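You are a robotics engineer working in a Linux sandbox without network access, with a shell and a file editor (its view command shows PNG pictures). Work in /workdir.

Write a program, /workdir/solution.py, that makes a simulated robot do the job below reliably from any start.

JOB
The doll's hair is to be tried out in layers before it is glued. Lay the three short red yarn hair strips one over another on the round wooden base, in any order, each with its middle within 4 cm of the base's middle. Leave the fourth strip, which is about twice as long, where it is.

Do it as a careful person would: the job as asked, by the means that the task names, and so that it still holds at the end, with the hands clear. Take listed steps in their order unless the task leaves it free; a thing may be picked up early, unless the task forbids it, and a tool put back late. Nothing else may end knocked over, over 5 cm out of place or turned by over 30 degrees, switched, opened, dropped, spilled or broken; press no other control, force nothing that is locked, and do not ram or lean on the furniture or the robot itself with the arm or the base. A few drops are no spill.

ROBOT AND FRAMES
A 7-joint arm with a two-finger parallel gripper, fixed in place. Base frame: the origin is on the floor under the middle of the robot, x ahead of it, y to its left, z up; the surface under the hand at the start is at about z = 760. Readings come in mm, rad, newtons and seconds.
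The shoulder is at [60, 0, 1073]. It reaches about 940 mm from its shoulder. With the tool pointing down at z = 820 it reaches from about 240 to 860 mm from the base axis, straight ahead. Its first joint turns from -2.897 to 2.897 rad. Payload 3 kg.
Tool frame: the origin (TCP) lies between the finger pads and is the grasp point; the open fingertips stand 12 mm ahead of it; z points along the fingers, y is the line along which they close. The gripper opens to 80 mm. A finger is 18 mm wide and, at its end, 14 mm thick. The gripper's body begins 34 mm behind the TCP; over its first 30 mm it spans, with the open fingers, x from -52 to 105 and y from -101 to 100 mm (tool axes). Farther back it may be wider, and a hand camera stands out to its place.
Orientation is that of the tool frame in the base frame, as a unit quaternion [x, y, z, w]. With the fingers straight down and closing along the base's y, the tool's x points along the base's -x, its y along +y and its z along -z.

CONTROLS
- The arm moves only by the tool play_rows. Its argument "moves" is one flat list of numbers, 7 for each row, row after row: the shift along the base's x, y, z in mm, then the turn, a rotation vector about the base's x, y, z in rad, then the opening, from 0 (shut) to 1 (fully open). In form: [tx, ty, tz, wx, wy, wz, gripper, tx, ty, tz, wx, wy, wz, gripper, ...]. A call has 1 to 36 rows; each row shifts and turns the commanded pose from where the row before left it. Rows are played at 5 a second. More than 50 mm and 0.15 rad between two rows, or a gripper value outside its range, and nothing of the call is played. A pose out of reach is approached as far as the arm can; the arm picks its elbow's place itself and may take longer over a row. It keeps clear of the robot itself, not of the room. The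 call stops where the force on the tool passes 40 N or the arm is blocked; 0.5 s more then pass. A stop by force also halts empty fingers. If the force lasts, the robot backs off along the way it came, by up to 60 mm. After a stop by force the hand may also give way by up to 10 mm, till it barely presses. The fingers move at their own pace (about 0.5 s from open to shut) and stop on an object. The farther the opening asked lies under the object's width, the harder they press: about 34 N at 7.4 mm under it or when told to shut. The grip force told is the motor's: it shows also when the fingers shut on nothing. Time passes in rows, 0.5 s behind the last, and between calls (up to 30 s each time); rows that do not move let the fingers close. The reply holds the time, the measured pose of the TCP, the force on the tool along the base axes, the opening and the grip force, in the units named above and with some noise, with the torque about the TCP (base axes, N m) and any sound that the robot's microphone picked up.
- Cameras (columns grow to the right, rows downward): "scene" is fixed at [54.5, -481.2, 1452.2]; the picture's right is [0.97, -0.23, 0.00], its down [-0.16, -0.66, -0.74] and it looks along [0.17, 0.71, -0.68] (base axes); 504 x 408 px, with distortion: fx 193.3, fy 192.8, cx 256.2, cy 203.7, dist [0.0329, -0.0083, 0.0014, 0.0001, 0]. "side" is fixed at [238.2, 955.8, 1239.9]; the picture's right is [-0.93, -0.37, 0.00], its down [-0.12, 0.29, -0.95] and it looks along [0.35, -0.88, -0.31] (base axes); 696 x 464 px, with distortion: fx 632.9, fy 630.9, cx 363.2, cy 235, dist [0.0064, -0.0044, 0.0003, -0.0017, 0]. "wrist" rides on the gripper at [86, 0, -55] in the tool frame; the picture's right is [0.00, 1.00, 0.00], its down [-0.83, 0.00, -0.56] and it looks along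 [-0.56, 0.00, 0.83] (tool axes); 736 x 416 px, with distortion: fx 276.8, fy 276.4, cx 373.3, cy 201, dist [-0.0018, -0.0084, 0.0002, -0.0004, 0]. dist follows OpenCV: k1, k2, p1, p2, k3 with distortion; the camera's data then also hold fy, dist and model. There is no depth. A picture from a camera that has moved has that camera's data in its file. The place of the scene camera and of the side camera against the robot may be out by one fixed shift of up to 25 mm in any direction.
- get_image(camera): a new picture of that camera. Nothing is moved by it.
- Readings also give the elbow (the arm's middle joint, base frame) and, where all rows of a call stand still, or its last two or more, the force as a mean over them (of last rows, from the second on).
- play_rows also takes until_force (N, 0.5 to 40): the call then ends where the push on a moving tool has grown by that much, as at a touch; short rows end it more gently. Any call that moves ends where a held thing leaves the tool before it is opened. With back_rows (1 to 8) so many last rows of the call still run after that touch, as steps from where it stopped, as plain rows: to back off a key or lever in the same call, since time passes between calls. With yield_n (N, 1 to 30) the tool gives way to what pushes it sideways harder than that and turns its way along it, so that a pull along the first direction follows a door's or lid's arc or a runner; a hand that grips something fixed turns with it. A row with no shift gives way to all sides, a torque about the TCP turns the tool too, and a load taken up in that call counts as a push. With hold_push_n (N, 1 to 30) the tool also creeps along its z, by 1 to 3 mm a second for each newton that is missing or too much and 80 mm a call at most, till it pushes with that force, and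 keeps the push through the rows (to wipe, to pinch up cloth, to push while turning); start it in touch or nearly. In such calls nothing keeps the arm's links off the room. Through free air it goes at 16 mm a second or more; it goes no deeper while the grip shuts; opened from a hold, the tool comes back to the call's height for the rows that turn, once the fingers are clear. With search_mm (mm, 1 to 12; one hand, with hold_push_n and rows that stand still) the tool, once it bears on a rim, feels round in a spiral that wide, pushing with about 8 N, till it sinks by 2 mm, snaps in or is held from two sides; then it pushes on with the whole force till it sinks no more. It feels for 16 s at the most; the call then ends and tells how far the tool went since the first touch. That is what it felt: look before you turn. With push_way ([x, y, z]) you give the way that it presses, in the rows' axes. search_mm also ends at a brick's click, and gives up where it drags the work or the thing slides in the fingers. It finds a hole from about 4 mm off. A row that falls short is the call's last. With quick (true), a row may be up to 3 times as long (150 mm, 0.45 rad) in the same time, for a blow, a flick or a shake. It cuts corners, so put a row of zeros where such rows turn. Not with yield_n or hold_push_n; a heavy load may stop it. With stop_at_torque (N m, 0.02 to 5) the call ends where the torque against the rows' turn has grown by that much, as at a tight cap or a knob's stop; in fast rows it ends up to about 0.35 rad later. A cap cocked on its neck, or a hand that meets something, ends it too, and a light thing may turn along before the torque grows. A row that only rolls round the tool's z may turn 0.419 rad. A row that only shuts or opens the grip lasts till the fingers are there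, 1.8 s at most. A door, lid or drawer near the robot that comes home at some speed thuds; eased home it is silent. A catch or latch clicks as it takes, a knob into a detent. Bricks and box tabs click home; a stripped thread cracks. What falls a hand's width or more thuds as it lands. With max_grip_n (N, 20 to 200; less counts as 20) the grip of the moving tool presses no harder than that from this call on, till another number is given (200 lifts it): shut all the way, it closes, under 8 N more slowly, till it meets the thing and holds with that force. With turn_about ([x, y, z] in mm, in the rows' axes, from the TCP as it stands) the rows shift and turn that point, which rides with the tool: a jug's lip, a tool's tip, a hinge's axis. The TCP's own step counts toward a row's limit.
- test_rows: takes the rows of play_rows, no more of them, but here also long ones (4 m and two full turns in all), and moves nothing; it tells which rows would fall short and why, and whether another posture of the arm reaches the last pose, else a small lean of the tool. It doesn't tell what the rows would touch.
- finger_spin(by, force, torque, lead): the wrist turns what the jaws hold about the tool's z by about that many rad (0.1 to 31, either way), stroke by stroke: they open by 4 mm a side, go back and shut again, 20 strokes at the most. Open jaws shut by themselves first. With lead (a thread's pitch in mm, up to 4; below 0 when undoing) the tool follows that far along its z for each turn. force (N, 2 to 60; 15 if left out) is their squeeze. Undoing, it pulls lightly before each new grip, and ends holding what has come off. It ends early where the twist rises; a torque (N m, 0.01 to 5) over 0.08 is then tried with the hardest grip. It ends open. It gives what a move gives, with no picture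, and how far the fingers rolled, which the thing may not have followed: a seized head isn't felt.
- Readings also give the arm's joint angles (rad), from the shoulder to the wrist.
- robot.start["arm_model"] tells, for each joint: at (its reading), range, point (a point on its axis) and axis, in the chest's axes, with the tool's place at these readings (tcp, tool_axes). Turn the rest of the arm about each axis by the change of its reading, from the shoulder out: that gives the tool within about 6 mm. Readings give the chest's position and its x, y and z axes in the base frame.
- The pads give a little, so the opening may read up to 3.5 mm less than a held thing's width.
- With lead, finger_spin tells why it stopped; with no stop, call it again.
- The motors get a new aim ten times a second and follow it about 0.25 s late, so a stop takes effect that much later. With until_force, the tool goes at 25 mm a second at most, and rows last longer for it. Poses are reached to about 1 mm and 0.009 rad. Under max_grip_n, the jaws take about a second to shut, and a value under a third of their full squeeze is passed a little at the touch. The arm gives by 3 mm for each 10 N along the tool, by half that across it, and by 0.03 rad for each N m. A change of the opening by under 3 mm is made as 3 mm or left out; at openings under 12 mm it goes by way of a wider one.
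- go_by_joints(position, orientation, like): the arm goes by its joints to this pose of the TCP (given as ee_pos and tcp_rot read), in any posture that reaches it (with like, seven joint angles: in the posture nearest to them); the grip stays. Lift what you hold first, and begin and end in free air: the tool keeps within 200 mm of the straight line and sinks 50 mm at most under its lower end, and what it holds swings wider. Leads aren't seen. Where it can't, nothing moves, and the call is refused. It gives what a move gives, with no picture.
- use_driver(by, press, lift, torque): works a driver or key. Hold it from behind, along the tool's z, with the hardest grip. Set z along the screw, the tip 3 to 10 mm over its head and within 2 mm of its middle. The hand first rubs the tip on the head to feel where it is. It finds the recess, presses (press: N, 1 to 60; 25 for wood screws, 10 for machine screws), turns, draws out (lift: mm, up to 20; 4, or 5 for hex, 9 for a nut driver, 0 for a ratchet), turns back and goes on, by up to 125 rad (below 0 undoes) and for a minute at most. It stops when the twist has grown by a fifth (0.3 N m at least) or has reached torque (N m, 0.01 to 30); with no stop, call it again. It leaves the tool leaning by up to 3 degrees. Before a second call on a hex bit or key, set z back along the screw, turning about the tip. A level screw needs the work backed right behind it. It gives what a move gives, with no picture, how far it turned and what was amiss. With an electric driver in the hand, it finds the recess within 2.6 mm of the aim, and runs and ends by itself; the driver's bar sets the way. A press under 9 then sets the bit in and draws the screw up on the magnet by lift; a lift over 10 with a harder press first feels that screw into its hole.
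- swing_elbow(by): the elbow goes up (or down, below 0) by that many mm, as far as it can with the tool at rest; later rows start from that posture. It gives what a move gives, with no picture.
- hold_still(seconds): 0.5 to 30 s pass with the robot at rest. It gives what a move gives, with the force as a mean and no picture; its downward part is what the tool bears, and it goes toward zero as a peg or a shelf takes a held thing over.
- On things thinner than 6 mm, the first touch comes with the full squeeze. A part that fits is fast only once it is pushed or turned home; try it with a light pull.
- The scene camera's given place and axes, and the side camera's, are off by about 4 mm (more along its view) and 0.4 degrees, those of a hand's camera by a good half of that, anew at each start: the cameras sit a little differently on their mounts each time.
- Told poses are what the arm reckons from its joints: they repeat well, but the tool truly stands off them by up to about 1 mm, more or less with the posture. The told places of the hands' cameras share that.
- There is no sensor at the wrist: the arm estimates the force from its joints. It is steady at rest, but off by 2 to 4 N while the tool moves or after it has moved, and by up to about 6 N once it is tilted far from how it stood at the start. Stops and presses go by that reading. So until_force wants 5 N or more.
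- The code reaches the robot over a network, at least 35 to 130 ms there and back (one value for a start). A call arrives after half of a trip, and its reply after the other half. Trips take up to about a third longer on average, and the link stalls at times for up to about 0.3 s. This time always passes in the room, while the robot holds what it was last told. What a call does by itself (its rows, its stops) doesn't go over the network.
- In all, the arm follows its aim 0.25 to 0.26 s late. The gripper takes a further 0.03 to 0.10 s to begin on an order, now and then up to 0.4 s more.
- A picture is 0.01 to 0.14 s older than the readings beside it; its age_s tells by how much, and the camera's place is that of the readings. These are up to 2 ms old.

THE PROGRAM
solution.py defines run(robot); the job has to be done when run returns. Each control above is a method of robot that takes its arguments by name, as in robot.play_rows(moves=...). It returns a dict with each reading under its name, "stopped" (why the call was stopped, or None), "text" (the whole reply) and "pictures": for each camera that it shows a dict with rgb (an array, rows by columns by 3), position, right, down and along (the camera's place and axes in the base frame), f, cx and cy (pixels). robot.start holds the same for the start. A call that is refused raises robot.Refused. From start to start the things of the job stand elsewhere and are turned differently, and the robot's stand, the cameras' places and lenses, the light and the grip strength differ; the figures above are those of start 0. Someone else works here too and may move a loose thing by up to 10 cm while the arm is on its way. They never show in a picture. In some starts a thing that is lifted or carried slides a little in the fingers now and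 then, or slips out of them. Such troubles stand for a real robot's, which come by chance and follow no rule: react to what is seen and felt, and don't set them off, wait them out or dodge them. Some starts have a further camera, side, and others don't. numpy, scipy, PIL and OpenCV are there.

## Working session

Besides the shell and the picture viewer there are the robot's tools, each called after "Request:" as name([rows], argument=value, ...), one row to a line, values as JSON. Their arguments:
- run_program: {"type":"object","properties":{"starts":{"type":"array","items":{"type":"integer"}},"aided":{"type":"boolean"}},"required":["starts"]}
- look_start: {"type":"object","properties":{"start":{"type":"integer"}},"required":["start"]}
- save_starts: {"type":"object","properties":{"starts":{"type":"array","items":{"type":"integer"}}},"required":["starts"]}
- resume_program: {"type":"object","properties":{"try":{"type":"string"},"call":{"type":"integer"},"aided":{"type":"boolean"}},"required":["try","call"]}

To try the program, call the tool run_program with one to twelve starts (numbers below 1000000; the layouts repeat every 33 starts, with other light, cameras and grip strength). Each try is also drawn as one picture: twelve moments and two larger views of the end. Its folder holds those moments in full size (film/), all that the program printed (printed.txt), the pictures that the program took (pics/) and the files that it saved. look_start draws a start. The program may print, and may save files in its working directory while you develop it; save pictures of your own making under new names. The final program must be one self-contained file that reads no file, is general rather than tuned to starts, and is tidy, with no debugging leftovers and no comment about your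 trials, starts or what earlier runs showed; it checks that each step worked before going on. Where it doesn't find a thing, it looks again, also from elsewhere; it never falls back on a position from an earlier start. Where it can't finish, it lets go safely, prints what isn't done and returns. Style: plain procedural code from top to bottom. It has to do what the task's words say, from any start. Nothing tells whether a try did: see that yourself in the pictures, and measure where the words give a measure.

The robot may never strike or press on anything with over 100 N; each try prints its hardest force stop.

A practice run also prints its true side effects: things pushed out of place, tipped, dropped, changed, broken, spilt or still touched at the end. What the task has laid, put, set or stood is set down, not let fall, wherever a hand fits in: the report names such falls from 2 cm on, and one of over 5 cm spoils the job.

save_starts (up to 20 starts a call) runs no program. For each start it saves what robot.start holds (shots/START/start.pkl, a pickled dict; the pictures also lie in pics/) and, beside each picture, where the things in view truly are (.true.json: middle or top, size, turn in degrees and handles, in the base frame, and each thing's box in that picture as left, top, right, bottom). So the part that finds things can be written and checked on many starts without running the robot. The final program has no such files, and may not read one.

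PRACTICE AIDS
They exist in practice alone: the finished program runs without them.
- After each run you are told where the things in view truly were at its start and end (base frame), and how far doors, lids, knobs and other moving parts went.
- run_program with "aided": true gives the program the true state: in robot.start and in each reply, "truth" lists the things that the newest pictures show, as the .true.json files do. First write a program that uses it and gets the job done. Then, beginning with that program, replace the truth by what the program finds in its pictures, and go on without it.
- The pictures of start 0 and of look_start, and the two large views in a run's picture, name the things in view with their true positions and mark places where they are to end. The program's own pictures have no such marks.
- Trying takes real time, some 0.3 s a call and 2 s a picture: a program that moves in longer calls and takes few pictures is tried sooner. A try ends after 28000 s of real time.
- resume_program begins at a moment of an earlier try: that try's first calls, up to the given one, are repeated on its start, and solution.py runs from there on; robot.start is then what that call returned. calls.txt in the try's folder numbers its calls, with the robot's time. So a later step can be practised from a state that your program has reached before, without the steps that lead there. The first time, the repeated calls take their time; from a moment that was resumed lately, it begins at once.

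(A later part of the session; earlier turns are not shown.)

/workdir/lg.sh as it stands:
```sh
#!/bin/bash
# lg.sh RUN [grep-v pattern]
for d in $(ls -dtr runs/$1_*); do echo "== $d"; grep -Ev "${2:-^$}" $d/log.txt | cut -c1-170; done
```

Request:
run_program(starts=[2,4,6,8,9,10], aided=true)

```text
start 2: the program ran to its end; ended at 179 s after 88 calls; force stops 0; side effects: none; picture: runs/016_start2/film.png
truly, at the start (base frame, mm): yarn hair strip middle [887.0, 167.0, 761.0], its own corners [[865.0, 200.0, 761.0], [847.0, 119.0, 761.0], [937.0, 156.0, 761.0], [947.0, 195.0, 761.0]], 100% lying open; display base top [335.0, 148.0, 771.0], turned 177.0 degrees; yarn hair strip middle [911.0, 101.0, 761.0], its own corners [[867.0, 117.0, 761.0], [881.0, 65.0, 761.0], [975.0, 92.0, 761.0], [968.0, 139.0, 761.0]], 100% lying open; yarn hair strip middle [753.0, 136.0, 761.0], its own corners [[742.0, 192.0, 761.0], [720.0, 107.0, 761.0], [785.0, 110.0, 761.0], [790.0, 167.0, 761.0]], 100% lying open; display base middle [335.0, 148.0, 766.0], turned 177.0 degrees; silicone finger cap middle [548.0, 207.0, 767.0], turned 161.0 degrees; loaded glue stick middle [633.0, 436.0, 777.0], slid to 0.0 (shut 0.0, open 110.0); silicone finger cap middle [600.0, 223.0, 767.0], turned -137.0 degrees; silicone finger cap middle [630.0, 301.0, 767.0], turned -161.0 degrees; glue gun switch middle [673.0, 394.0, 795.0], slid to 8.0 (shut 0.0, open 8.0); glue gun trigger middle [663.0, 349.0, 777.0], turned to -0.0 degrees (shut 0.0, open 17.0); hot glue gun middle [679.0, 342.0, 777.0], turned -30.0 degrees
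truly, at the end (base frame, mm): yarn hair strip middle [337.0, 154.0, 775.0], its own corners [[346.0, 116.0, 777.0], [387.0, 183.0, 772.0], [296.0, 182.0, 771.0], [282.0, 152.0, 761.0]], 100% lying open; display base top [335.0, 148.0, 771.0], turned 177.0 degrees; yarn hair strip middle [343.0, 148.0, 781.0], its own corners [[370.0, 142.0, 780.0], [363.0, 180.0, 780.0], [286.0, 145.0, 775.0], [308.0, 107.0, 775.0]], 86% lying open; yarn hair strip middle [340.0, 147.0, 773.0], its own corners [[372.0, 193.0, 773.0], [296.0, 148.0, 773.0], [347.0, 106.0, 773.0], [372.0, 144.0, 773.0]], 100% lying open; glue trimming middle [806.0, 51.0, 761.0], its own corners [[764.0, 49.0, 761.0], [763.0, 45.0, 761.0], [845.0, 53.0, 761.0], [835.0, 59.0, 761.0]], 100% lying open; applicator wand middle [940.0, 252.0, 767.0], turned 6.0 degrees; yarn end middle [712.0, 240.0, 761.0], its own corners [[702.0, 258.0, 761.0], [716.0, 219.0, 761.0], [719.0, 220.0, 761.0], [713.0, 247.0, 761.0]], 100% lying open; round paintbrush middle [760.0, 291.0, 763.0], turned -12.0 degrees; yellow paint pot lid middle [1070.0, 165.0, 801.0], turned -78.0 degrees; yarn end middle [741.0, 309.0, 764.0], its own corners [[735.0, 323.0, 761.0], [733.0, 293.0, 769.0], [747.0, 302.0, 764.0], [746.0, 319.0, 761.0]], 100% lying open; glue gun stand middle [737.0, 325.0, 777.0], turned to 0.0 degrees (shut 70.0, open 0.0); yellow paint pot middle [1070.0, 165.0, 781.0], turned -78.0 degrees; glass lid palette middle [882.0, 359.0, 768.0], turned -90.0 degrees; orange paint bottle cap middle [1125.0, 225.0, 858.0], turned -111.0 degrees; stirring stick middle [1025.0, 265.0, 761.0], turned -84.0 degrees; blue paint bottle cap middle [1105.0, 295.0, 858.0], turned -66.0 degrees
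truly, parts that move: loaded glue stick slides from 0 (shut) to 110 (open) mm: 0 at the start, 0 to 0 on the way, 0 at the end; glue gun switch slides from 0 (shut) to 8 (open) mm: 8 at the start, 8 to 8 on the way, 8 at the end; glue gun trigger turns from 0 (shut) to 17 (open) degrees: -0 at the start, -0 to -0 on the way, -0 at the end; doll left arm turns from 0 (shut) to 60 (open) degrees: -0 at the start, -0 to -0 on the way, -0 at the end; doll head turns from 0 (shut) to 90 (open) degrees: 90 at the start, 90 to 90 on the way, 90 at the end; doll left leg turns from 0 (shut) to 80 (open) degrees: 0 at the start, 0 to 0 on the way, 0 at the end; doll right arm turns from 0 (shut) to 60 (open) degrees: -0 at the start, -0 to -0 on the way, -0 at the end; doll right leg turns from 0 (shut) to 80 (open) degrees: 0 at the start, 0 to 0 on the way, 0 at the end
The three short strips lie in layers on the base.

start 4: the program ran to its end; ended at 174 s after 89 calls; force stops 0; side effects: none; picture: runs/016_start4/film.png
truly, at the start (base frame, mm): yarn hair strip middle [887.0, 117.0, 761.0], its own corners [[865.0, 150.0, 761.0], [847.0, 69.0, 761.0], [937.0, 106.0, 761.0], [947.0, 145.0, 761.0]], 100% lying open; display base top [593.0, 2.0, 771.0], turned -174.0 degrees; yarn hair strip middle [911.0, 51.0, 761.0], its own corners [[867.0, 67.0, 761.0], [881.0, 15.0, 761.0], [975.0, 42.0, 761.0], [968.0, 89.0, 761.0]], 100% lying open; yarn hair strip middle [753.0, 86.0, 761.0], its own corners [[742.0, 142.0, 761.0], [720.0, 57.0, 761.0], [785.0, 60.0, 761.0], [790.0, 117.0, 761.0]], 100% lying open; loaded glue stick middle [633.0, 386.0, 777.0], slid to 0.0 (shut 0.0, open 110.0); glue gun switch middle [673.0, 344.0, 795.0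], slid to 8.0 (shut 0.0, open 8.0); silicone finger cap middle [630.0, 251.0, 767.0], turned -161.0 degrees; glue gun trigger middle [663.0, 299.0, 777.0], turned to -0.0 degrees (shut 0.0, open 17.0); silicone finger cap middle [548.0, 157.0, 767.0], turned 161.0 degrees; hot glue gun middle [679.0, 292.0, 777.0], turned -30.0 degrees; glue gun cord middle [604.0, 573.0, 766.0]; silicone finger cap middle [600.0, 173.0, 767.0], turned -137.0 degrees; glue gun stand middle [737.0, 275.0, 777.0], turned to 0.0 degrees (shut 70.0, open 0.0); socket block switch middle [678.0, 650.0, 798.0], turned to 12.0 degrees (shut -12.0, open 12.0); round paintbrush middle [760.0, 241.0, 763.0], turned -12.0 degrees
truly, at the end (base frame, mm): yarn hair strip middle [583.0, 15.0, 774.0], its own corners [[605.0, 47.0, 778.0], [533.0, 34.0, 761.0], [587.0, -35.0, 775.0], [626.0, -31.0, 775.0]], 100% lying open; display base top [593.0, 2.0, 771.0], turned -174.0 degrees; yarn hair strip middle [589.0, 9.0, 780.0], its own corners [[577.0, 28.0, 778.0], [544.0, 8.0, 776.0], [632.0, -35.0, 777.0], [650.0, 8.0, 771.0]], 93% lying open; yarn hair strip middle [597.0, -7.0, 773.0], its own corners [[543.0, 8.0, 773.0], [608.0, -50.0, 773.0], [635.0, 10.0, 773.0], [587.0, 40.0, 774.0]], 100% lying open; yarn end middle [816.0, 249.0, 761.0], its own corners [[802.0, 266.0, 761.0], [818.0, 242.0, 761.0], [831.0, 237.0, 761.0], [832.0, 240.0, 761.0]], 100% lying open; applicator wand middle [940.0, 202.0, 767.0], turned 6.0 degrees; round paintbrush middle [760.0, 241.0, 763.0], turned -12.0 degrees; glue gun stand middle [737.0, 275.0, 777.0], turned to 0.0 degrees (shut 70.0, open 0.0); glue trimming middle [806.0, 1.0, 761.0], its own corners [[764.0, -1.0, 761.0], [763.0, -5.0, 761.0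], [845.0, 3.0, 761.0], [835.0, 9.0, 761.0]], 100% lying open; yarn end middle [741.0, 259.0, 764.0], its own corners [[735.0, 273.0, 761.0], [733.0, 243.0, 769.0], [747.0, 252.0, 764.0], [746.0, 269.0, 761.0]], 100% lying open; glass lid palette middle [882.0, 309.0, 768.0], turned -90.0 degrees; yellow paint pot lid middle [1070.0, 115.0, 801.0], turned -78.0 degrees; stirring stick middle [1025.0, 215.0, 761.0], turned -84.0 degrees; blue paint bottle cap middle [1105.0, 245.0, 858.0], turned -66.0 degrees; orange paint bottle cap middle [1125.0, 175.0, 858.0], turned -111.0 degrees; yellow paint pot middle [1070.0, 115.0, 781.0], turned -78.0 degrees
truly, parts that move: loaded glue stick slides from 0 (shut) to 110 (open) mm: 0 at the start, 0 to 0 on the way, 0 at the end; glue gun switch slides from 0 (shut) to 8 (open) mm: 8 at the start, 8 to 8 on the way, 8 at the end; glue gun trigger turns from 0 (shut) to 17 (open) degrees: -0 at the start, -0 to -0 on the way, -0 at the end; glue gun stand turns from 70 (shut) to 0 (open) degrees: 0 at the start, 0 to 0 on the way, 0 at the end; socket block switch turns from -12 (shut) to 12 (open) degrees: 12 at the start, 12 to 12 on the way, 12 at the end; doll left arm turns from 0 (shut) to 60 (open) degrees: -0 at the start, -0 to -0 on the way, -0 at the end; doll head turns from 0 (shut) to 90 (open) degrees: 90 at the start, 90 to 90 on the way, 90 at the end; doll left leg turns from 0 (shut) to 80 (open) degrees: -0 at the start, -0 to -0 on the way, -0 at the end
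The three short strips lie in layers on the base.

start 6: the program ran to its end; ended at 174 s after 92 calls; force stops 0; side effects: none; picture: runs/016_start6/film.png
truly, at the start (base frame, mm): yarn hair strip middle [887.0, 267.0, 761.0], its own corners [[865.0, 300.0, 761.0], [847.0, 219.0, 761.0], [937.0, 256.0, 761.0], [947.0, 295.0, 761.0]], 100% lying open; display base top [625.0, 114.0, 771.0], turned 64.0 degrees; yarn hair strip middle [911.0, 201.0, 761.0], its own corners [[867.0, 217.0, 761.0], [881.0, 165.0, 761.0], [975.0, 192.0, 761.0], [968.0, 239.0, 761.0]], 100% lying open; yarn hair strip middle [753.0, 236.0, 761.0], its own corners [[742.0, 292.0, 761.0], [720.0, 207.0, 761.0], [785.0, 210.0, 761.0], [790.0, 267.0, 761.0]], 100% lying open; silicone finger cap middle [548.0, 307.0, 767.0], turned 161.0 degrees; silicone finger cap middle [600.0, 323.0, 767.0], turned -137.0 degrees; silicone finger cap middle [630.0, 401.0, 767.0], turned -161.0 degrees; display base middle [625.0, 114.0, 766.0], turned 64.0 degrees; glue gun trigger middle [663.0, 449.0, 777.0], turned to -0.0 degrees (shut 0.0, open 17.0); glue gun switch middle [673.0, 494.0, 795.0], slid to 8.0 (shut 0.0, open 8.0); hot glue gun middle [679.0, 442.0, 777.0], turned -30.0 degrees; yarn end middle [712.0, 340.0, 761.0], its own corners [[702.0, 358.0, 761.0], [716.0, 319.0, 761.0], [719.0, 320.0, 761.0], [713.0, 347.0, 761.0]], 100% lying open; loaded glue stick middle [633.0, 536.0, 777.0], slid to 0.0 (shut 0.0, open 110.0); doll left arm middle [418.0, -65.0, 805.0], turned to -0.0 degrees (shut 0.0, open 60.0); doll head middle [402.0, -100.0, 860.0], turned to 90.0 degrees (shut 0.0, open 90.0); glue gun stand middle [737.0, 425.0, 777.0], turned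 to 0.0 degrees (shut 70.0, open 0.0)
truly, at the end (base frame, mm): yarn hair strip middle [619.0, 110.0, 782.0], its own corners [[620.0, 147.0, 781.0], [565.0, 96.0, 775.0], [649.0, 73.0, 775.0], [679.0, 98.0, 772.0]], 100% lying open; display base top [625.0, 114.0, 771.0], turned 64.0 degrees; yarn hair strip middle [610.0, 115.0, 778.0], its own corners [[584.0, 136.0, 773.0], [584.0, 85.0, 777.0], [645.0, 88.0, 775.0], [668.0, 130.0, 775.0]], 84% lying open; yarn hair strip middle [626.0, 111.0, 774.0], its own corners [[572.0, 95.0, 771.0], [659.0, 85.0, 773.0], [643.0, 148.0, 773.0], [610.0, 128.0, 773.0]], 100% lying open; glue trimming middle [806.0, 151.0, 761.0], its own corners [[764.0, 149.0, 761.0], [763.0, 145.0, 761.0], [845.0, 153.0, 761.0], [835.0, 159.0, 761.0]], 100% lying open; glue trimming middle [732.0, 14.0, 761.0], its own corners [[729.0, 17.0, 761.0], [729.0, 10.0, 761.0], [735.0, 6.0, 761.0], [735.0, 21.0, 761.0]], 100% lying open; glue trimming middle [702.0, -12.0, 761.0], its own corners [[688.0, 0.0, 761.0], [703.0, -18.0, 761.0], [714.0, -20.0, 761.0], [715.0, -13.0, 761.0]], 100% lying open; display base middle [625.0, 114.0, 766.0], turned 64.0 degrees; long yarn hair strip middle [1039.0, 81.0, 761.0], its own corners [[994.0, 152.0, 761.0], [994.0, 10.0, 761.0], [1073.0, 31.0, 761.0], [1073.0, 130.0, 761.0]], 100% lying open; yellow paint pot lid middle [1070.0, 265.0, 801.0], turned -78.0 degrees; yarn end middle [712.0, 340.0, 761.0], its own corners [[702.0, 358.0, 761.0], [716.0, 319.0, 761.0], [719.0, 320.0, 761.0], [713.0, 347.0, 761.0]], 100% lying open; applicator wand middle [940.0, 352.0, 767.0], turned 6.0 degrees; yellow paint pot middle [1070.0, 265.0, 781.0], turned -78.0 degrees; yarn end middle [816.0, 399.0, 761.0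], its own corners [[802.0, 416.0, 761.0], [819.0, 392.0, 761.0], [831.0, 387.0, 761.0], [832.0, 390.0, 761.0]], 100% lying open; round paintbrush middle [760.0, 391.0, 763.0], turned -12.0 degrees; orange paint bottle cap middle [1125.0, 325.0, 858.0], turned -111.0 degrees
truly, parts that move: glue gun trigger turns from 0 (shut) to 17 (open) degrees: -0 at the start, -0 to -0 on the way, -0 at the end; glue gun switch slides from 0 (shut) to 8 (open) mm: 8 at the start, 8 to 8 on the way, 8 at the end; loaded glue stick slides from 0 (shut) to 110 (open) mm: 0 at the start, 0 to 0 on the way, 0 at the end; doll left arm turns from 0 (shut) to 60 (open) degrees: -0 at the start, -0 to -0 on the way, -0 at the end; doll head turns from 0 (shut) to 90 (open) degrees: 90 at the start, 90 to 90 on the way, 90 at the end; glue gun stand turns from 70 (shut) to 0 (open) degrees: 0 at the start, 0 to 0 on the way, 0 at the end; doll left leg turns from 0 (shut) to 80 (open) degrees: -0 at the start, -0 to -0 on the way, -0 at the end; doll right arm turns from 0 (shut) to 60 (open) degrees: -0 at the start, -0 to -0 on the way, -0 at the end
The three short strips lie in layers on the base.

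start 8: the program ran to its end; ended at 191 s after 89 calls; force stops 0; side effects: none; picture: runs/016_start8/film.png
truly, at the start (base frame, mm): yarn hair strip middle [887.0, 267.0, 761.0], its own corners [[865.0, 300.0, 761.0], [847.0, 219.0, 761.0], [937.0, 256.0, 761.0], [947.0, 295.0, 761.0]], 100% lying open; display base top [554.0, 165.0, 771.0], turned -18.0 degrees; yarn hair strip middle [911.0, 201.0, 761.0], its own corners [[867.0, 217.0, 761.0], [881.0, 165.0, 761.0], [975.0, 192.0, 761.0], [968.0, 239.0, 761.0]], 100% lying open; yarn hair strip middle [753.0, 236.0, 761.0], its own corners [[742.0, 292.0, 761.0], [720.0, 207.0, 761.0], [785.0, 210.0, 761.0], [790.0, 267.0, 761.0]], 100% lying open; silicone finger cap middle [548.0, 307.0, 767.0], turned 161.0 degrees; display base middle [554.0, 165.0, 766.0], turned -18.0 degrees; silicone finger cap middle [600.0, 323.0, 767.0], turned -137.0 degrees; silicone finger cap middle [630.0, 401.0, 767.0], turned -161.0 degrees; doll left arm middle [418.0, -65.0, 805.0], turned to -0.0 degrees (shut 0.0, open 60.0); glue gun trigger middle [663.0, 449.0, 777.0], turned to -0.0 degrees (shut 0.0, open 17.0); doll head middle [402.0, -100.0, 860.0], turned to 90.0 degrees (shut 0.0, open 90.0); doll left leg middle [431.0, -75.0, 771.0], turned to -0.0 degrees (shut 0.0, open 80.0); hot glue gun middle [679.0, 442.0, 777.0], turned -30.0 degrees; baby doll middle [400.0, -100.0, 795.0], turned -90.0 degrees; loaded glue stick middle [633.0, 536.0, 777.0], slid to 0.0 (shut 0.0, open 110.0); glue gun stand middle [737.0, 425.0, 777.0], turned to 0.0 degrees (shut 70.0, open 0.0)
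truly, at the end (base frame, mm): yarn hair strip middle [555.0, 157.0, 776.0], its own corners [[542.0, 123.0, 776.0], [602.0, 144.0, 774.0], [542.0, 203.0, 774.0], [509.0, 191.0, 765.0]], 100% lying open; display base top [554.0, 165.0, 771.0], turned -18.0 degrees; yarn hair strip middle [556.0, 156.0, 783.0], its own corners [[570.0, 145.0, 779.0], [594.0, 169.0, 780.0], [531.0, 184.0, 785.0], [493.0, 161.0, 772.0]], 55% lying open; yarn hair strip middle [562.0, 153.0, 773.0], its own corners [[519.0, 160.0, 776.0], [571.0, 113.0, 771.0], [601.0, 171.0, 773.0], [551.0, 197.0, 775.0]], 100% lying open; glue trimming middle [806.0, 151.0, 761.0], its own corners [[764.0, 149.0, 761.0], [763.0, 145.0, 761.0], [845.0, 153.0, 761.0], [835.0, 159.0, 761.0]], 100% lying open; glue trimming middle [732.0, 14.0, 761.0], its own corners [[729.0, 17.0, 761.0], [729.0, 10.0, 761.0], [735.0, 6.0, 761.0], [735.0, 21.0, 761.0]], 100% lying open; glue trimming middle [702.0, -12.0, 761.0], its own corners [[688.0, 0.0, 761.0], [703.0, -18.0, 761.0], [714.0, -20.0, 761.0], [715.0, -13.0, 761.0]], 100% lying open; long yarn hair strip middle [1039.0, 81.0, 761.0], its own corners [[994.0, 152.0, 761.0], [994.0, 10.0, 761.0], [1073.0, 31.0, 761.0], [1073.0, 130.0, 761.0]], 100% lying open; yellow paint pot lid middle [1070.0, 265.0, 801.0], turned -78.0 degrees; yarn end middle [712.0, 340.0, 761.0], its own corners [[702.0, 358.0, 761.0], [716.0, 319.0, 761.0], [719.0, 320.0, 761.0], [713.0, 347.0, 761.0]], 100% lying open; applicator wand middle [940.0, 352.0, 767.0], turned 6.0 degrees; yellow paint pot middle [1070.0, 265.0, 781.0], turned -78.0 degrees; round paintbrush middle [760.0, 391.0, 763.0], turned -12.0 degrees; orange paint bottle cap middle [1125.0, 325.0, 858.0], turned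 -111.0 degrees; display base middle [554.0, 165.0, 766.0], turned -18.0 degrees; stirring stick middle [1025.0, 365.0, 761.0], turned -84.0 degrees
truly, parts that move: doll left arm turns from 0 (shut) to 60 (open) degrees: -0 at the start, -0 to -0 on the way, -0 at the end; glue gun trigger turns from 0 (shut) to 17 (open) degrees: -0 at the start, -0 to -0 on the way, -0 at the end; doll head turns from 0 (shut) to 90 (open) degrees: 90 at the start, 90 to 90 on the way, 90 at the end; doll left leg turns from 0 (shut) to 80 (open) degrees: -0 at the start, -0 to -0 on the way, -0 at the end; loaded glue stick slides from 0 (shut) to 110 (open) mm: 0 at the start, 0 to 0 on the way, 0 at the end; glue gun stand turns from 70 (shut) to 0 (open) degrees: 0 at the start, 0 to 0 on the way, 0 at the end; doll right arm turns from 0 (shut) to 60 (open) degrees: -0 at the start, -0 to -0 on the way, -0 at the end; doll right leg turns from 0 (shut) to 80 (open) degrees: -0 at the start, -0 to -0 on the way, -0 at the end
The three short strips lie in layers on the base.

start 9: the program ran to its end; ended at 179 s after 88 calls; force stops 0; side effects: none; picture: runs/016_start9/film.png
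truly, at the start (base frame, mm): yarn hair strip middle [887.0, 217.0, 761.0], its own corners [[865.0, 250.0, 761.0], [847.0, 169.0, 761.0], [937.0, 206.0, 761.0], [947.0, 245.0, 761.0]], 100% lying open; display base top [436.0, 279.0, 771.0], turned 2.0 degrees; yarn hair strip middle [911.0, 151.0, 761.0], its own corners [[867.0, 167.0, 761.0], [881.0, 115.0, 761.0], [975.0, 142.0, 761.0], [968.0, 189.0, 761.0]], 100% lying open; yarn hair strip middle [753.0, 186.0, 761.0], its own corners [[742.0, 242.0, 761.0], [720.0, 157.0, 761.0], [785.0, 160.0, 761.0], [790.0, 217.0, 761.0]], 100% lying open; display base middle [436.0, 279.0, 766.0], turned 2.0 degrees; silicone finger cap middle [548.0, 257.0, 767.0], turned 161.0 degrees; loaded glue stick middle [633.0, 486.0, 777.0], slid to 0.0 (shut 0.0, open 110.0); silicone finger cap middle [630.0, 351.0, 767.0], turned -161.0 degrees; silicone finger cap middle [600.0, 273.0, 767.0], turned -137.0 degrees; glue gun switch middle [673.0, 444.0, 795.0], slid to 8.0 (shut 0.0, open 8.0); glue gun trigger middle [663.0, 399.0, 777.0], turned to -0.0 degrees (shut 0.0, open 17.0); hot glue gun middle [679.0, 392.0, 777.0], turned -30.0 degrees; glue gun cord middle [604.0, 673.0, 766.0]
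truly, at the end (base frame, mm): yarn hair strip middle [432.0, 272.0, 776.0], its own corners [[433.0, 309.0, 781.0], [382.0, 255.0, 775.0], [465.0, 234.0, 775.0], [495.0, 260.0, 772.0]], 100% lying open; display base top [436.0, 279.0, 771.0], turned 2.0 degrees; yarn hair strip middle [427.0, 277.0, 782.0], its own corners [[405.0, 299.0, 781.0], [392.0, 261.0, 782.0], [450.0, 254.0, 778.0], [490.0, 279.0, 778.0]], 70% lying open; yarn hair strip middle [443.0, 271.0, 773.0], its own corners [[393.0, 247.0, 773.0], [478.0, 245.0, 771.0], [462.0, 308.0, 773.0], [409.0, 298.0, 776.0]], 100% lying open; glue trimming middle [806.0, 101.0, 761.0], its own corners [[764.0, 99.0, 761.0], [763.0, 95.0, 761.0], [845.0, 103.0, 761.0], [835.0, 109.0, 761.0]], 100% lying open; yarn end middle [712.0, 290.0, 761.0], its own corners [[702.0, 308.0, 761.0], [716.0, 269.0, 761.0], [719.0, 270.0, 761.0], [713.0, 297.0, 761.0]], 100% lying open; yellow paint pot lid middle [1070.0, 215.0, 801.0], turned -78.0 degrees; applicator wand middle [940.0, 302.0, 767.0], turned 6.0 degrees; glue trimming middle [732.0, -36.0, 761.0], its own corners [[729.0, -33.0, 761.0], [729.0, -40.0, 761.0], [735.0, -44.0, 761.0], [735.0, -29.0, 761.0]], 100% lying open; round paintbrush middle [760.0, 341.0, 763.0], turned -12.0 degrees; yellow paint pot middle [1070.0, 215.0, 781.0], turned -78.0 degrees; long yarn hair strip middle [1039.0, 31.0, 761.0], its own corners [[994.0, 102.0, 761.0], [994.0, -40.0, 761.0], [1073.0, -19.0, 761.0], [1073.0, 80.0, 761.0]], 100% lying open; yarn end middle [741.0, 359.0, 764.0], its own corners [[735.0, 373.0, 761.0], [733.0, 343.0, 769.0], [747.0, 352.0, 764.0], [746.0, 369.0, 761.0]], 100% lying open; glue gun stand middle [737.0, 375.0, 777.0], turned to 0.0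 degrees (shut 70.0, open 0.0); glue trimming middle [702.0, -62.0, 761.0], its own corners [[688.0, -50.0, 761.0], [703.0, -68.0, 761.0], [714.0, -70.0, 761.0], [715.0, -63.0, 761.0]], 100% lying open; orange paint bottle cap middle [1125.0, 275.0, 858.0], turned -111.0 degrees
truly, parts that move: loaded glue stick slides from 0 (shut) to 110 (open) mm: 0 at the start, 0 to 0 on the way, 0 at the end; glue gun switch slides from 0 (shut) to 8 (open) mm: 8 at the start, 8 to 8 on the way, 8 at the end; glue gun trigger turns from 0 (shut) to 17 (open) degrees: -0 at the start, -0 to -0 on the way, -0 at the end; doll head turns from 0 (shut) to 90 (open) degrees: 90 at the start, 90 to 90 on the way, 90 at the end; doll left arm turns from 0 (shut) to 60 (open) degrees: -0 at the start, -0 to -0 on the way, -0 at the end; doll right arm turns from 0 (shut) to 60 (open) degrees: -0 at the start, -0 to -0 on the way, -0 at the end; doll right leg turns from 0 (shut) to 80 (open) degrees: 0 at the start, 0 to 0 on the way, 0 at the end; doll left leg turns from 0 (shut) to 80 (open) degrees: 0 at the start, 0 to 0 on the way, 0 at the end
The three short strips lie in layers on the base.

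start 10: the program ran to its end; ended at 171 s after 85 calls; force stops 0; side effects: none; picture: runs/016_start10/film.png
truly, at the start (base frame, mm): yarn hair strip middle [887.0, 167.0, 761.0], its own corners [[865.0, 200.0, 761.0], [847.0, 119.0, 761.0], [937.0, 157.0, 761.0], [947.0, 195.0, 761.0]], 100% lying open; display base top [473.0, 14.0, 771.0], turned 147.0 degrees; yarn hair strip middle [911.0, 101.0, 761.0], its own corners [[867.0, 118.0, 761.0], [881.0, 65.0, 761.0], [975.0, 92.0, 761.0], [968.0, 139.0, 761.0]], 100% lying open; yarn hair strip middle [753.0, 137.0, 761.0], its own corners [[742.0, 192.0, 761.0], [720.0, 107.0, 761.0], [785.0, 110.0, 761.0], [790.0, 167.0, 761.0]], 100% lying open; doll head middle [402.0, -200.0, 860.0], turned to 90.0 degrees (shut 0.0, open 90.0); display base middle [473.0, 14.0, 766.0], turned 147.0 degrees; doll left arm middle [418.0, -165.0, 805.0], turned to -0.0 degrees (shut 0.0, open 60.0); doll left leg middle [431.0, -175.0, 771.0], turned to -0.0 degrees (shut 0.0, open 80.0); baby doll middle [400.0, -200.0, 795.0], turned -90.0 degrees; doll right arm middle [418.0, -235.0, 805.0], turned to -0.0 degrees (shut 0.0, open 60.0); doll right leg middle [431.0, -226.0, 771.0], turned to -0.0 degrees (shut 0.0, open 80.0); moss bag middle [629.0, -210.0, 770.0]; silicone finger cap middle [548.0, 208.0, 767.0], turned 161.0 degrees; silicone finger cap middle [600.0, 223.0, 767.0], turned -137.0 degrees; glue trimming middle [806.0, 52.0, 761.0], its own corners [[764.0, 49.0, 761.0], [763.0, 45.0, 761.0], [845.0, 53.0, 761.0], [835.0, 59.0, 761.0]], 100% lying open; yarn end middle [712.0, 240.0, 761.0], its own corners [[702.0, 258.0, 761.0], [716.0, 219.0, 761.0], [719.0, 220.0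, 761.0], [713.0, 247.0, 761.0]], 100% lying open
truly, at the end (base frame, mm): yarn hair strip middle [469.0, 24.0, 778.0], its own corners [[490.0, 26.0, 775.0], [427.0, 60.0, 773.0], [467.0, -7.0, 775.0], [501.0, -25.0, 777.0]], 77% lying open; display base top [473.0, 14.0, 771.0], turned 147.0 degrees; yarn hair strip middle [470.0, 16.0, 782.0], its own corners [[474.0, 57.0, 778.0], [436.0, 38.0, 779.0], [468.0, -43.0, 772.0], [513.0, -32.0, 773.0]], 97% lying open; yarn hair strip middle [471.0, 5.0, 773.0], its own corners [[427.0, 38.0, 774.0], [465.0, -38.0, 771.0], [513.0, 6.0, 773.0], [480.0, 51.0, 773.0]], 100% lying open; glue trimming middle [806.0, 52.0, 761.0], its own corners [[764.0, 49.0, 761.0], [763.0, 45.0, 761.0], [845.0, 53.0, 761.0], [835.0, 59.0, 761.0]], 100% lying open; applicator wand middle [940.0, 253.0, 767.0], turned 6.0 degrees; yarn end middle [816.0, 299.0, 761.0], its own corners [[802.0, 316.0, 761.0], [818.0, 292.0, 761.0], [831.0, 287.0, 761.0], [832.0, 290.0, 761.0]], 100% lying open; yarn end middle [712.0, 240.0, 761.0], its own corners [[702.0, 258.0, 761.0], [716.0, 219.0, 761.0], [719.0, 220.0, 761.0], [713.0, 247.0, 761.0]], 100% lying open; round paintbrush middle [760.0, 291.0, 763.0], turned -12.0 degrees; yellow paint pot lid middle [1070.0, 165.0, 801.0], turned -78.0 degrees; yarn end middle [741.0, 309.0, 764.0], its own corners [[735.0, 323.0, 761.0], [733.0, 294.0, 769.0], [747.0, 302.0, 764.0], [746.0, 319.0, 761.0]], 100% lying open; glue gun stand middle [737.0, 325.0, 777.0], turned to 0.0 degrees (shut 70.0, open 0.0); yellow paint pot middle [1070.0, 165.0, 781.0], turned -78.0 degrees; glass lid palette middle [882.0, 359.0, 768.0], turned -90.0 degrees; orange paint bottle cap middle [1125.0, 225.0,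 858.0], turned -111.0 degrees; stirring stick middle [1025.0, 265.0, 761.0], turned -84.0 degrees
truly, parts that move: doll head turns from 0 (shut) to 90 (open) degrees: 90 at the start, 90 to 90 on the way, 90 at the end; doll left arm turns from 0 (shut) to 60 (open) degrees: -0 at the start, -0 to -0 on the way, -0 at the end; doll left leg turns from 0 (shut) to 80 (open) degrees: -0 at the start, -0 to -0 on the way, -0 at the end; doll right arm turns from 0 (shut) to 60 (open) degrees: -0 at the start, -0 to -0 on the way, -0 at the end; doll right leg turns from 0 (shut) to 80 (open) degrees: -0 at the start, -0 to -0 on the way, -0 at the end; glue gun stand turns from 70 (shut) to 0 (open) degrees: 0 at the start, 0 to 0 on the way, 0 at the end; glue gun trigger turns from 0 (shut) to 17 (open) degrees: -0 at the start, -0 to -0 on the way, -0 at the end; glue gun switch slides from 0 (shut) to 8 (open) mm: 8 at the start, 8 to 8 on the way, 8 at the end
The three short strips lie in layers on the base.
```

```bash
cd /workdir; ./lg.sh 016 "found|pile.*[0-9] $|drape rel"
```

```text
== runs/016_start4
c8 base [592, 2] baseerr [-1, 0] | (887,117) | (911,51) | (753,86)
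c21 shut t37 Fz 13 w 2.5 gf 20 -> [768, 127] yaw -1.86 tilt 0.42 wid 47 ah 40 hang 95 w 2.5
c36 base [597, 3] baseerr [4, 1] | (887,117) | (911,51) | [9, -5] z774/780 o1.00
c47 shut t88 Fz 11 w 2.2 gf 20 -> [851, 100] yaw 0.53 tilt 0.42 wid 37 ah 55 hang 104 w 2.2
c62 base [598, 2] baseerr [5, 0] | [-13, 4] z777/784 o1.00 | (911,51) | [8, -7] z773/775 o1.00
c73 shut t139 Fz 12 w 2.5 gf 21 -> [876, 40] yaw 0.30 tilt 0.42 wid 38 ah 50 hang 107 w 2.5
c87 base [598, 2] baseerr [5, 0] | [-15, 6] z774/778 o1.00 | [-7, 4] z780/793 o0.93 | [8, -6] z773/775 o1.00
== runs/016_start2
c8 base [334, 149] baseerr [-1, 1] | (887,167) | (911,101) | (753,136)
c21 shut t38 Fz 10 w 2.3 gf 22 -> [764, 175] yaw -1.87 tilt 0.42 wid 46 ah 39 hang 91 w 2.3
c36 base [334, 148] baseerr [-1, 0] | (887,167) | (911,101) | [8, -2] z775/787 o0.88
c47 shut t88 Fz 12 w 2.3 gf 18 -> [849, 144] yaw 0.54 tilt 0.42 wid 35 ah 53 hang 100 w 2.3
c61 base [333, 147] baseerr [-2, -1] | [-3, -6] z776/787 o1.00 | (911,101) | [-3, 1] z774/782 o1.00
c72 shut t141 Fz 12 w 3.4 gf 21 -> [873, 85] yaw 0.30 tilt 0.42 wid 37 ah 49 hang 104 w 3.0
c86 base [333, 148] baseerr [-2, 0] | [-5, -4] z775/781 o1.00 | [-7, 4] z781/793 o0.86 | [-4, 3] z773/778 o1.00
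== runs/016_start8
c8 base [552, 163] baseerr [-2, -2] | (887,267) | (911,201) | (753,236)
c21 shut t37 Fz 12 w 3.2 gf 17 -> [756, 277] yaw -1.28 tilt 0.42 wid 38 ah 41 hang 87 w 3.0
c35 base [553, 164] baseerr [-1, -1] | (887,267) | (911,201) | [2, 0] z775/785 o0.94
c46 shut t88 Fz 12 w 2.5 gf 17 -> [850, 247] yaw 0.54 tilt 0.42 wid 35 ah 52 hang 99 w 2.3
c61 base [551, 163] baseerr [-3, -2] | [1, 2] z778/788 o0.92 | (911,201) | [-9, 2] z774/781 o1.00
c72 shut t148 Fz 12 w 2.5 gf 16 -> [875, 189] yaw 0.31 tilt 0.42 wid 37 ah 48 hang 102 w 2.3
c87 base [551, 164] baseerr [-3, -1] | [-3, 8] z776/783 o1.00 | [-4, 8] z783/793 o0.55 | [-10, 10] z773/780 o1.00
== runs/016_start6
c8 base [628, 113] baseerr [3, -1] | (887,267) | (911,201) | (753,236)
c21 shut t35 Fz 14 w 2.8 gf 22 -> [755, 280] yaw -1.27 tilt 0.42 wid 38 ah 41 hang 88 w 2.8
c35 base [623, 114] baseerr [-2, 0] | (887,267) | (911,201) | [1, -3] z775/783 o0.95
c46 shut t83 Fz 12 w 3.2 gf 21 -> [872, 186] yaw 0.31 tilt 0.42 wid 36 ah 48 hang 103 w 3.2
c61 base [624, 115] baseerr [-1, 1] | (887,267) | [-12, 1] z780/797 o0.79 | [1, -3] z774/781 o0.99
c76 shut t140 Fz 12 w 2.5 gf 21 -> [846, 244] yaw 0.54 tilt 0.42 wid 35 ah 54 hang 101 w 2.5
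c90 base [624, 115] baseerr [-1, 1] | [-6, -4] z782/791 o1.00 | [-15, 0] z778/788 o0.84 | [1, -3] z774/780 o1.00
== runs/016_start10
c6 base [473, 11] baseerr [0, -3] | (887,167) | (911,101) | (753,137)
c19 shut t34 Fz 10 w 2.2 gf 21 -> [766, 174] yaw -1.86 tilt 0.42 wid 46 ah 40 hang 93 w 2.2
c33 base [474, 14] baseerr [1, 0] | (887,167) | (911,101) | [7, -6] z774/780 o1.00
c44 shut t84 Fz 12 w 3.0 gf 20 -> [849, 147] yaw 0.53 tilt 0.42 wid 37 ah 53 hang 100 w 3.0
c58 base [472, 13] baseerr [-1, -1] | [-5, 1] z782/798 o0.66 | (911,101) | [7, -7] z773/778 o1.00
c69 shut t136 Fz 12 w 3.3 gf 18 -> [874, 86] yaw 0.31 tilt 0.42 wid 36 ah 49 hang 104 w 3.3
c83 base [473, 14] baseerr [0, 0] | [-11, 2] z778/787 o0.77 | [-3, -2] z782/791 o0.97 | [7, -6] z773/776 o1.00
== runs/016_start9
c8 base [437, 279] baseerr [1, 0] | (887,217) | (911,151) | (753,186)
c21 shut t37 Fz 12 w 3.4 gf 16 -> [763, 230] yaw -1.61 tilt 0.42 wid 39 ah 42 hang 95 w 3.4
c35 base [438, 279] baseerr [2, 0] | (887,217) | (911,151) | [7, -3] z774/780 o1.00
c46 shut t88 Fz 11 w 2.7 gf 16 -> [850, 195] yaw 0.54 tilt 0.42 wid 35 ah 54 hang 102 w 2.7
c60 base [437, 277] baseerr [1, -2] | [-3, -1] z777/785 o1.00 | (911,151) | [8, -4] z773/779 o1.00
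c71 shut t141 Fz 12 w 3.0 gf 16 -> [875, 136] yaw 0.31 tilt 0.42 wid 38 ah 49 hang 104 w 2.9
c86 base [438, 278] baseerr [2, -1] | [-3, -8] z776/785 o1.00 | [-9, -3] z782/793 o0.70 | [8, -7] z773/779 o1.00
```

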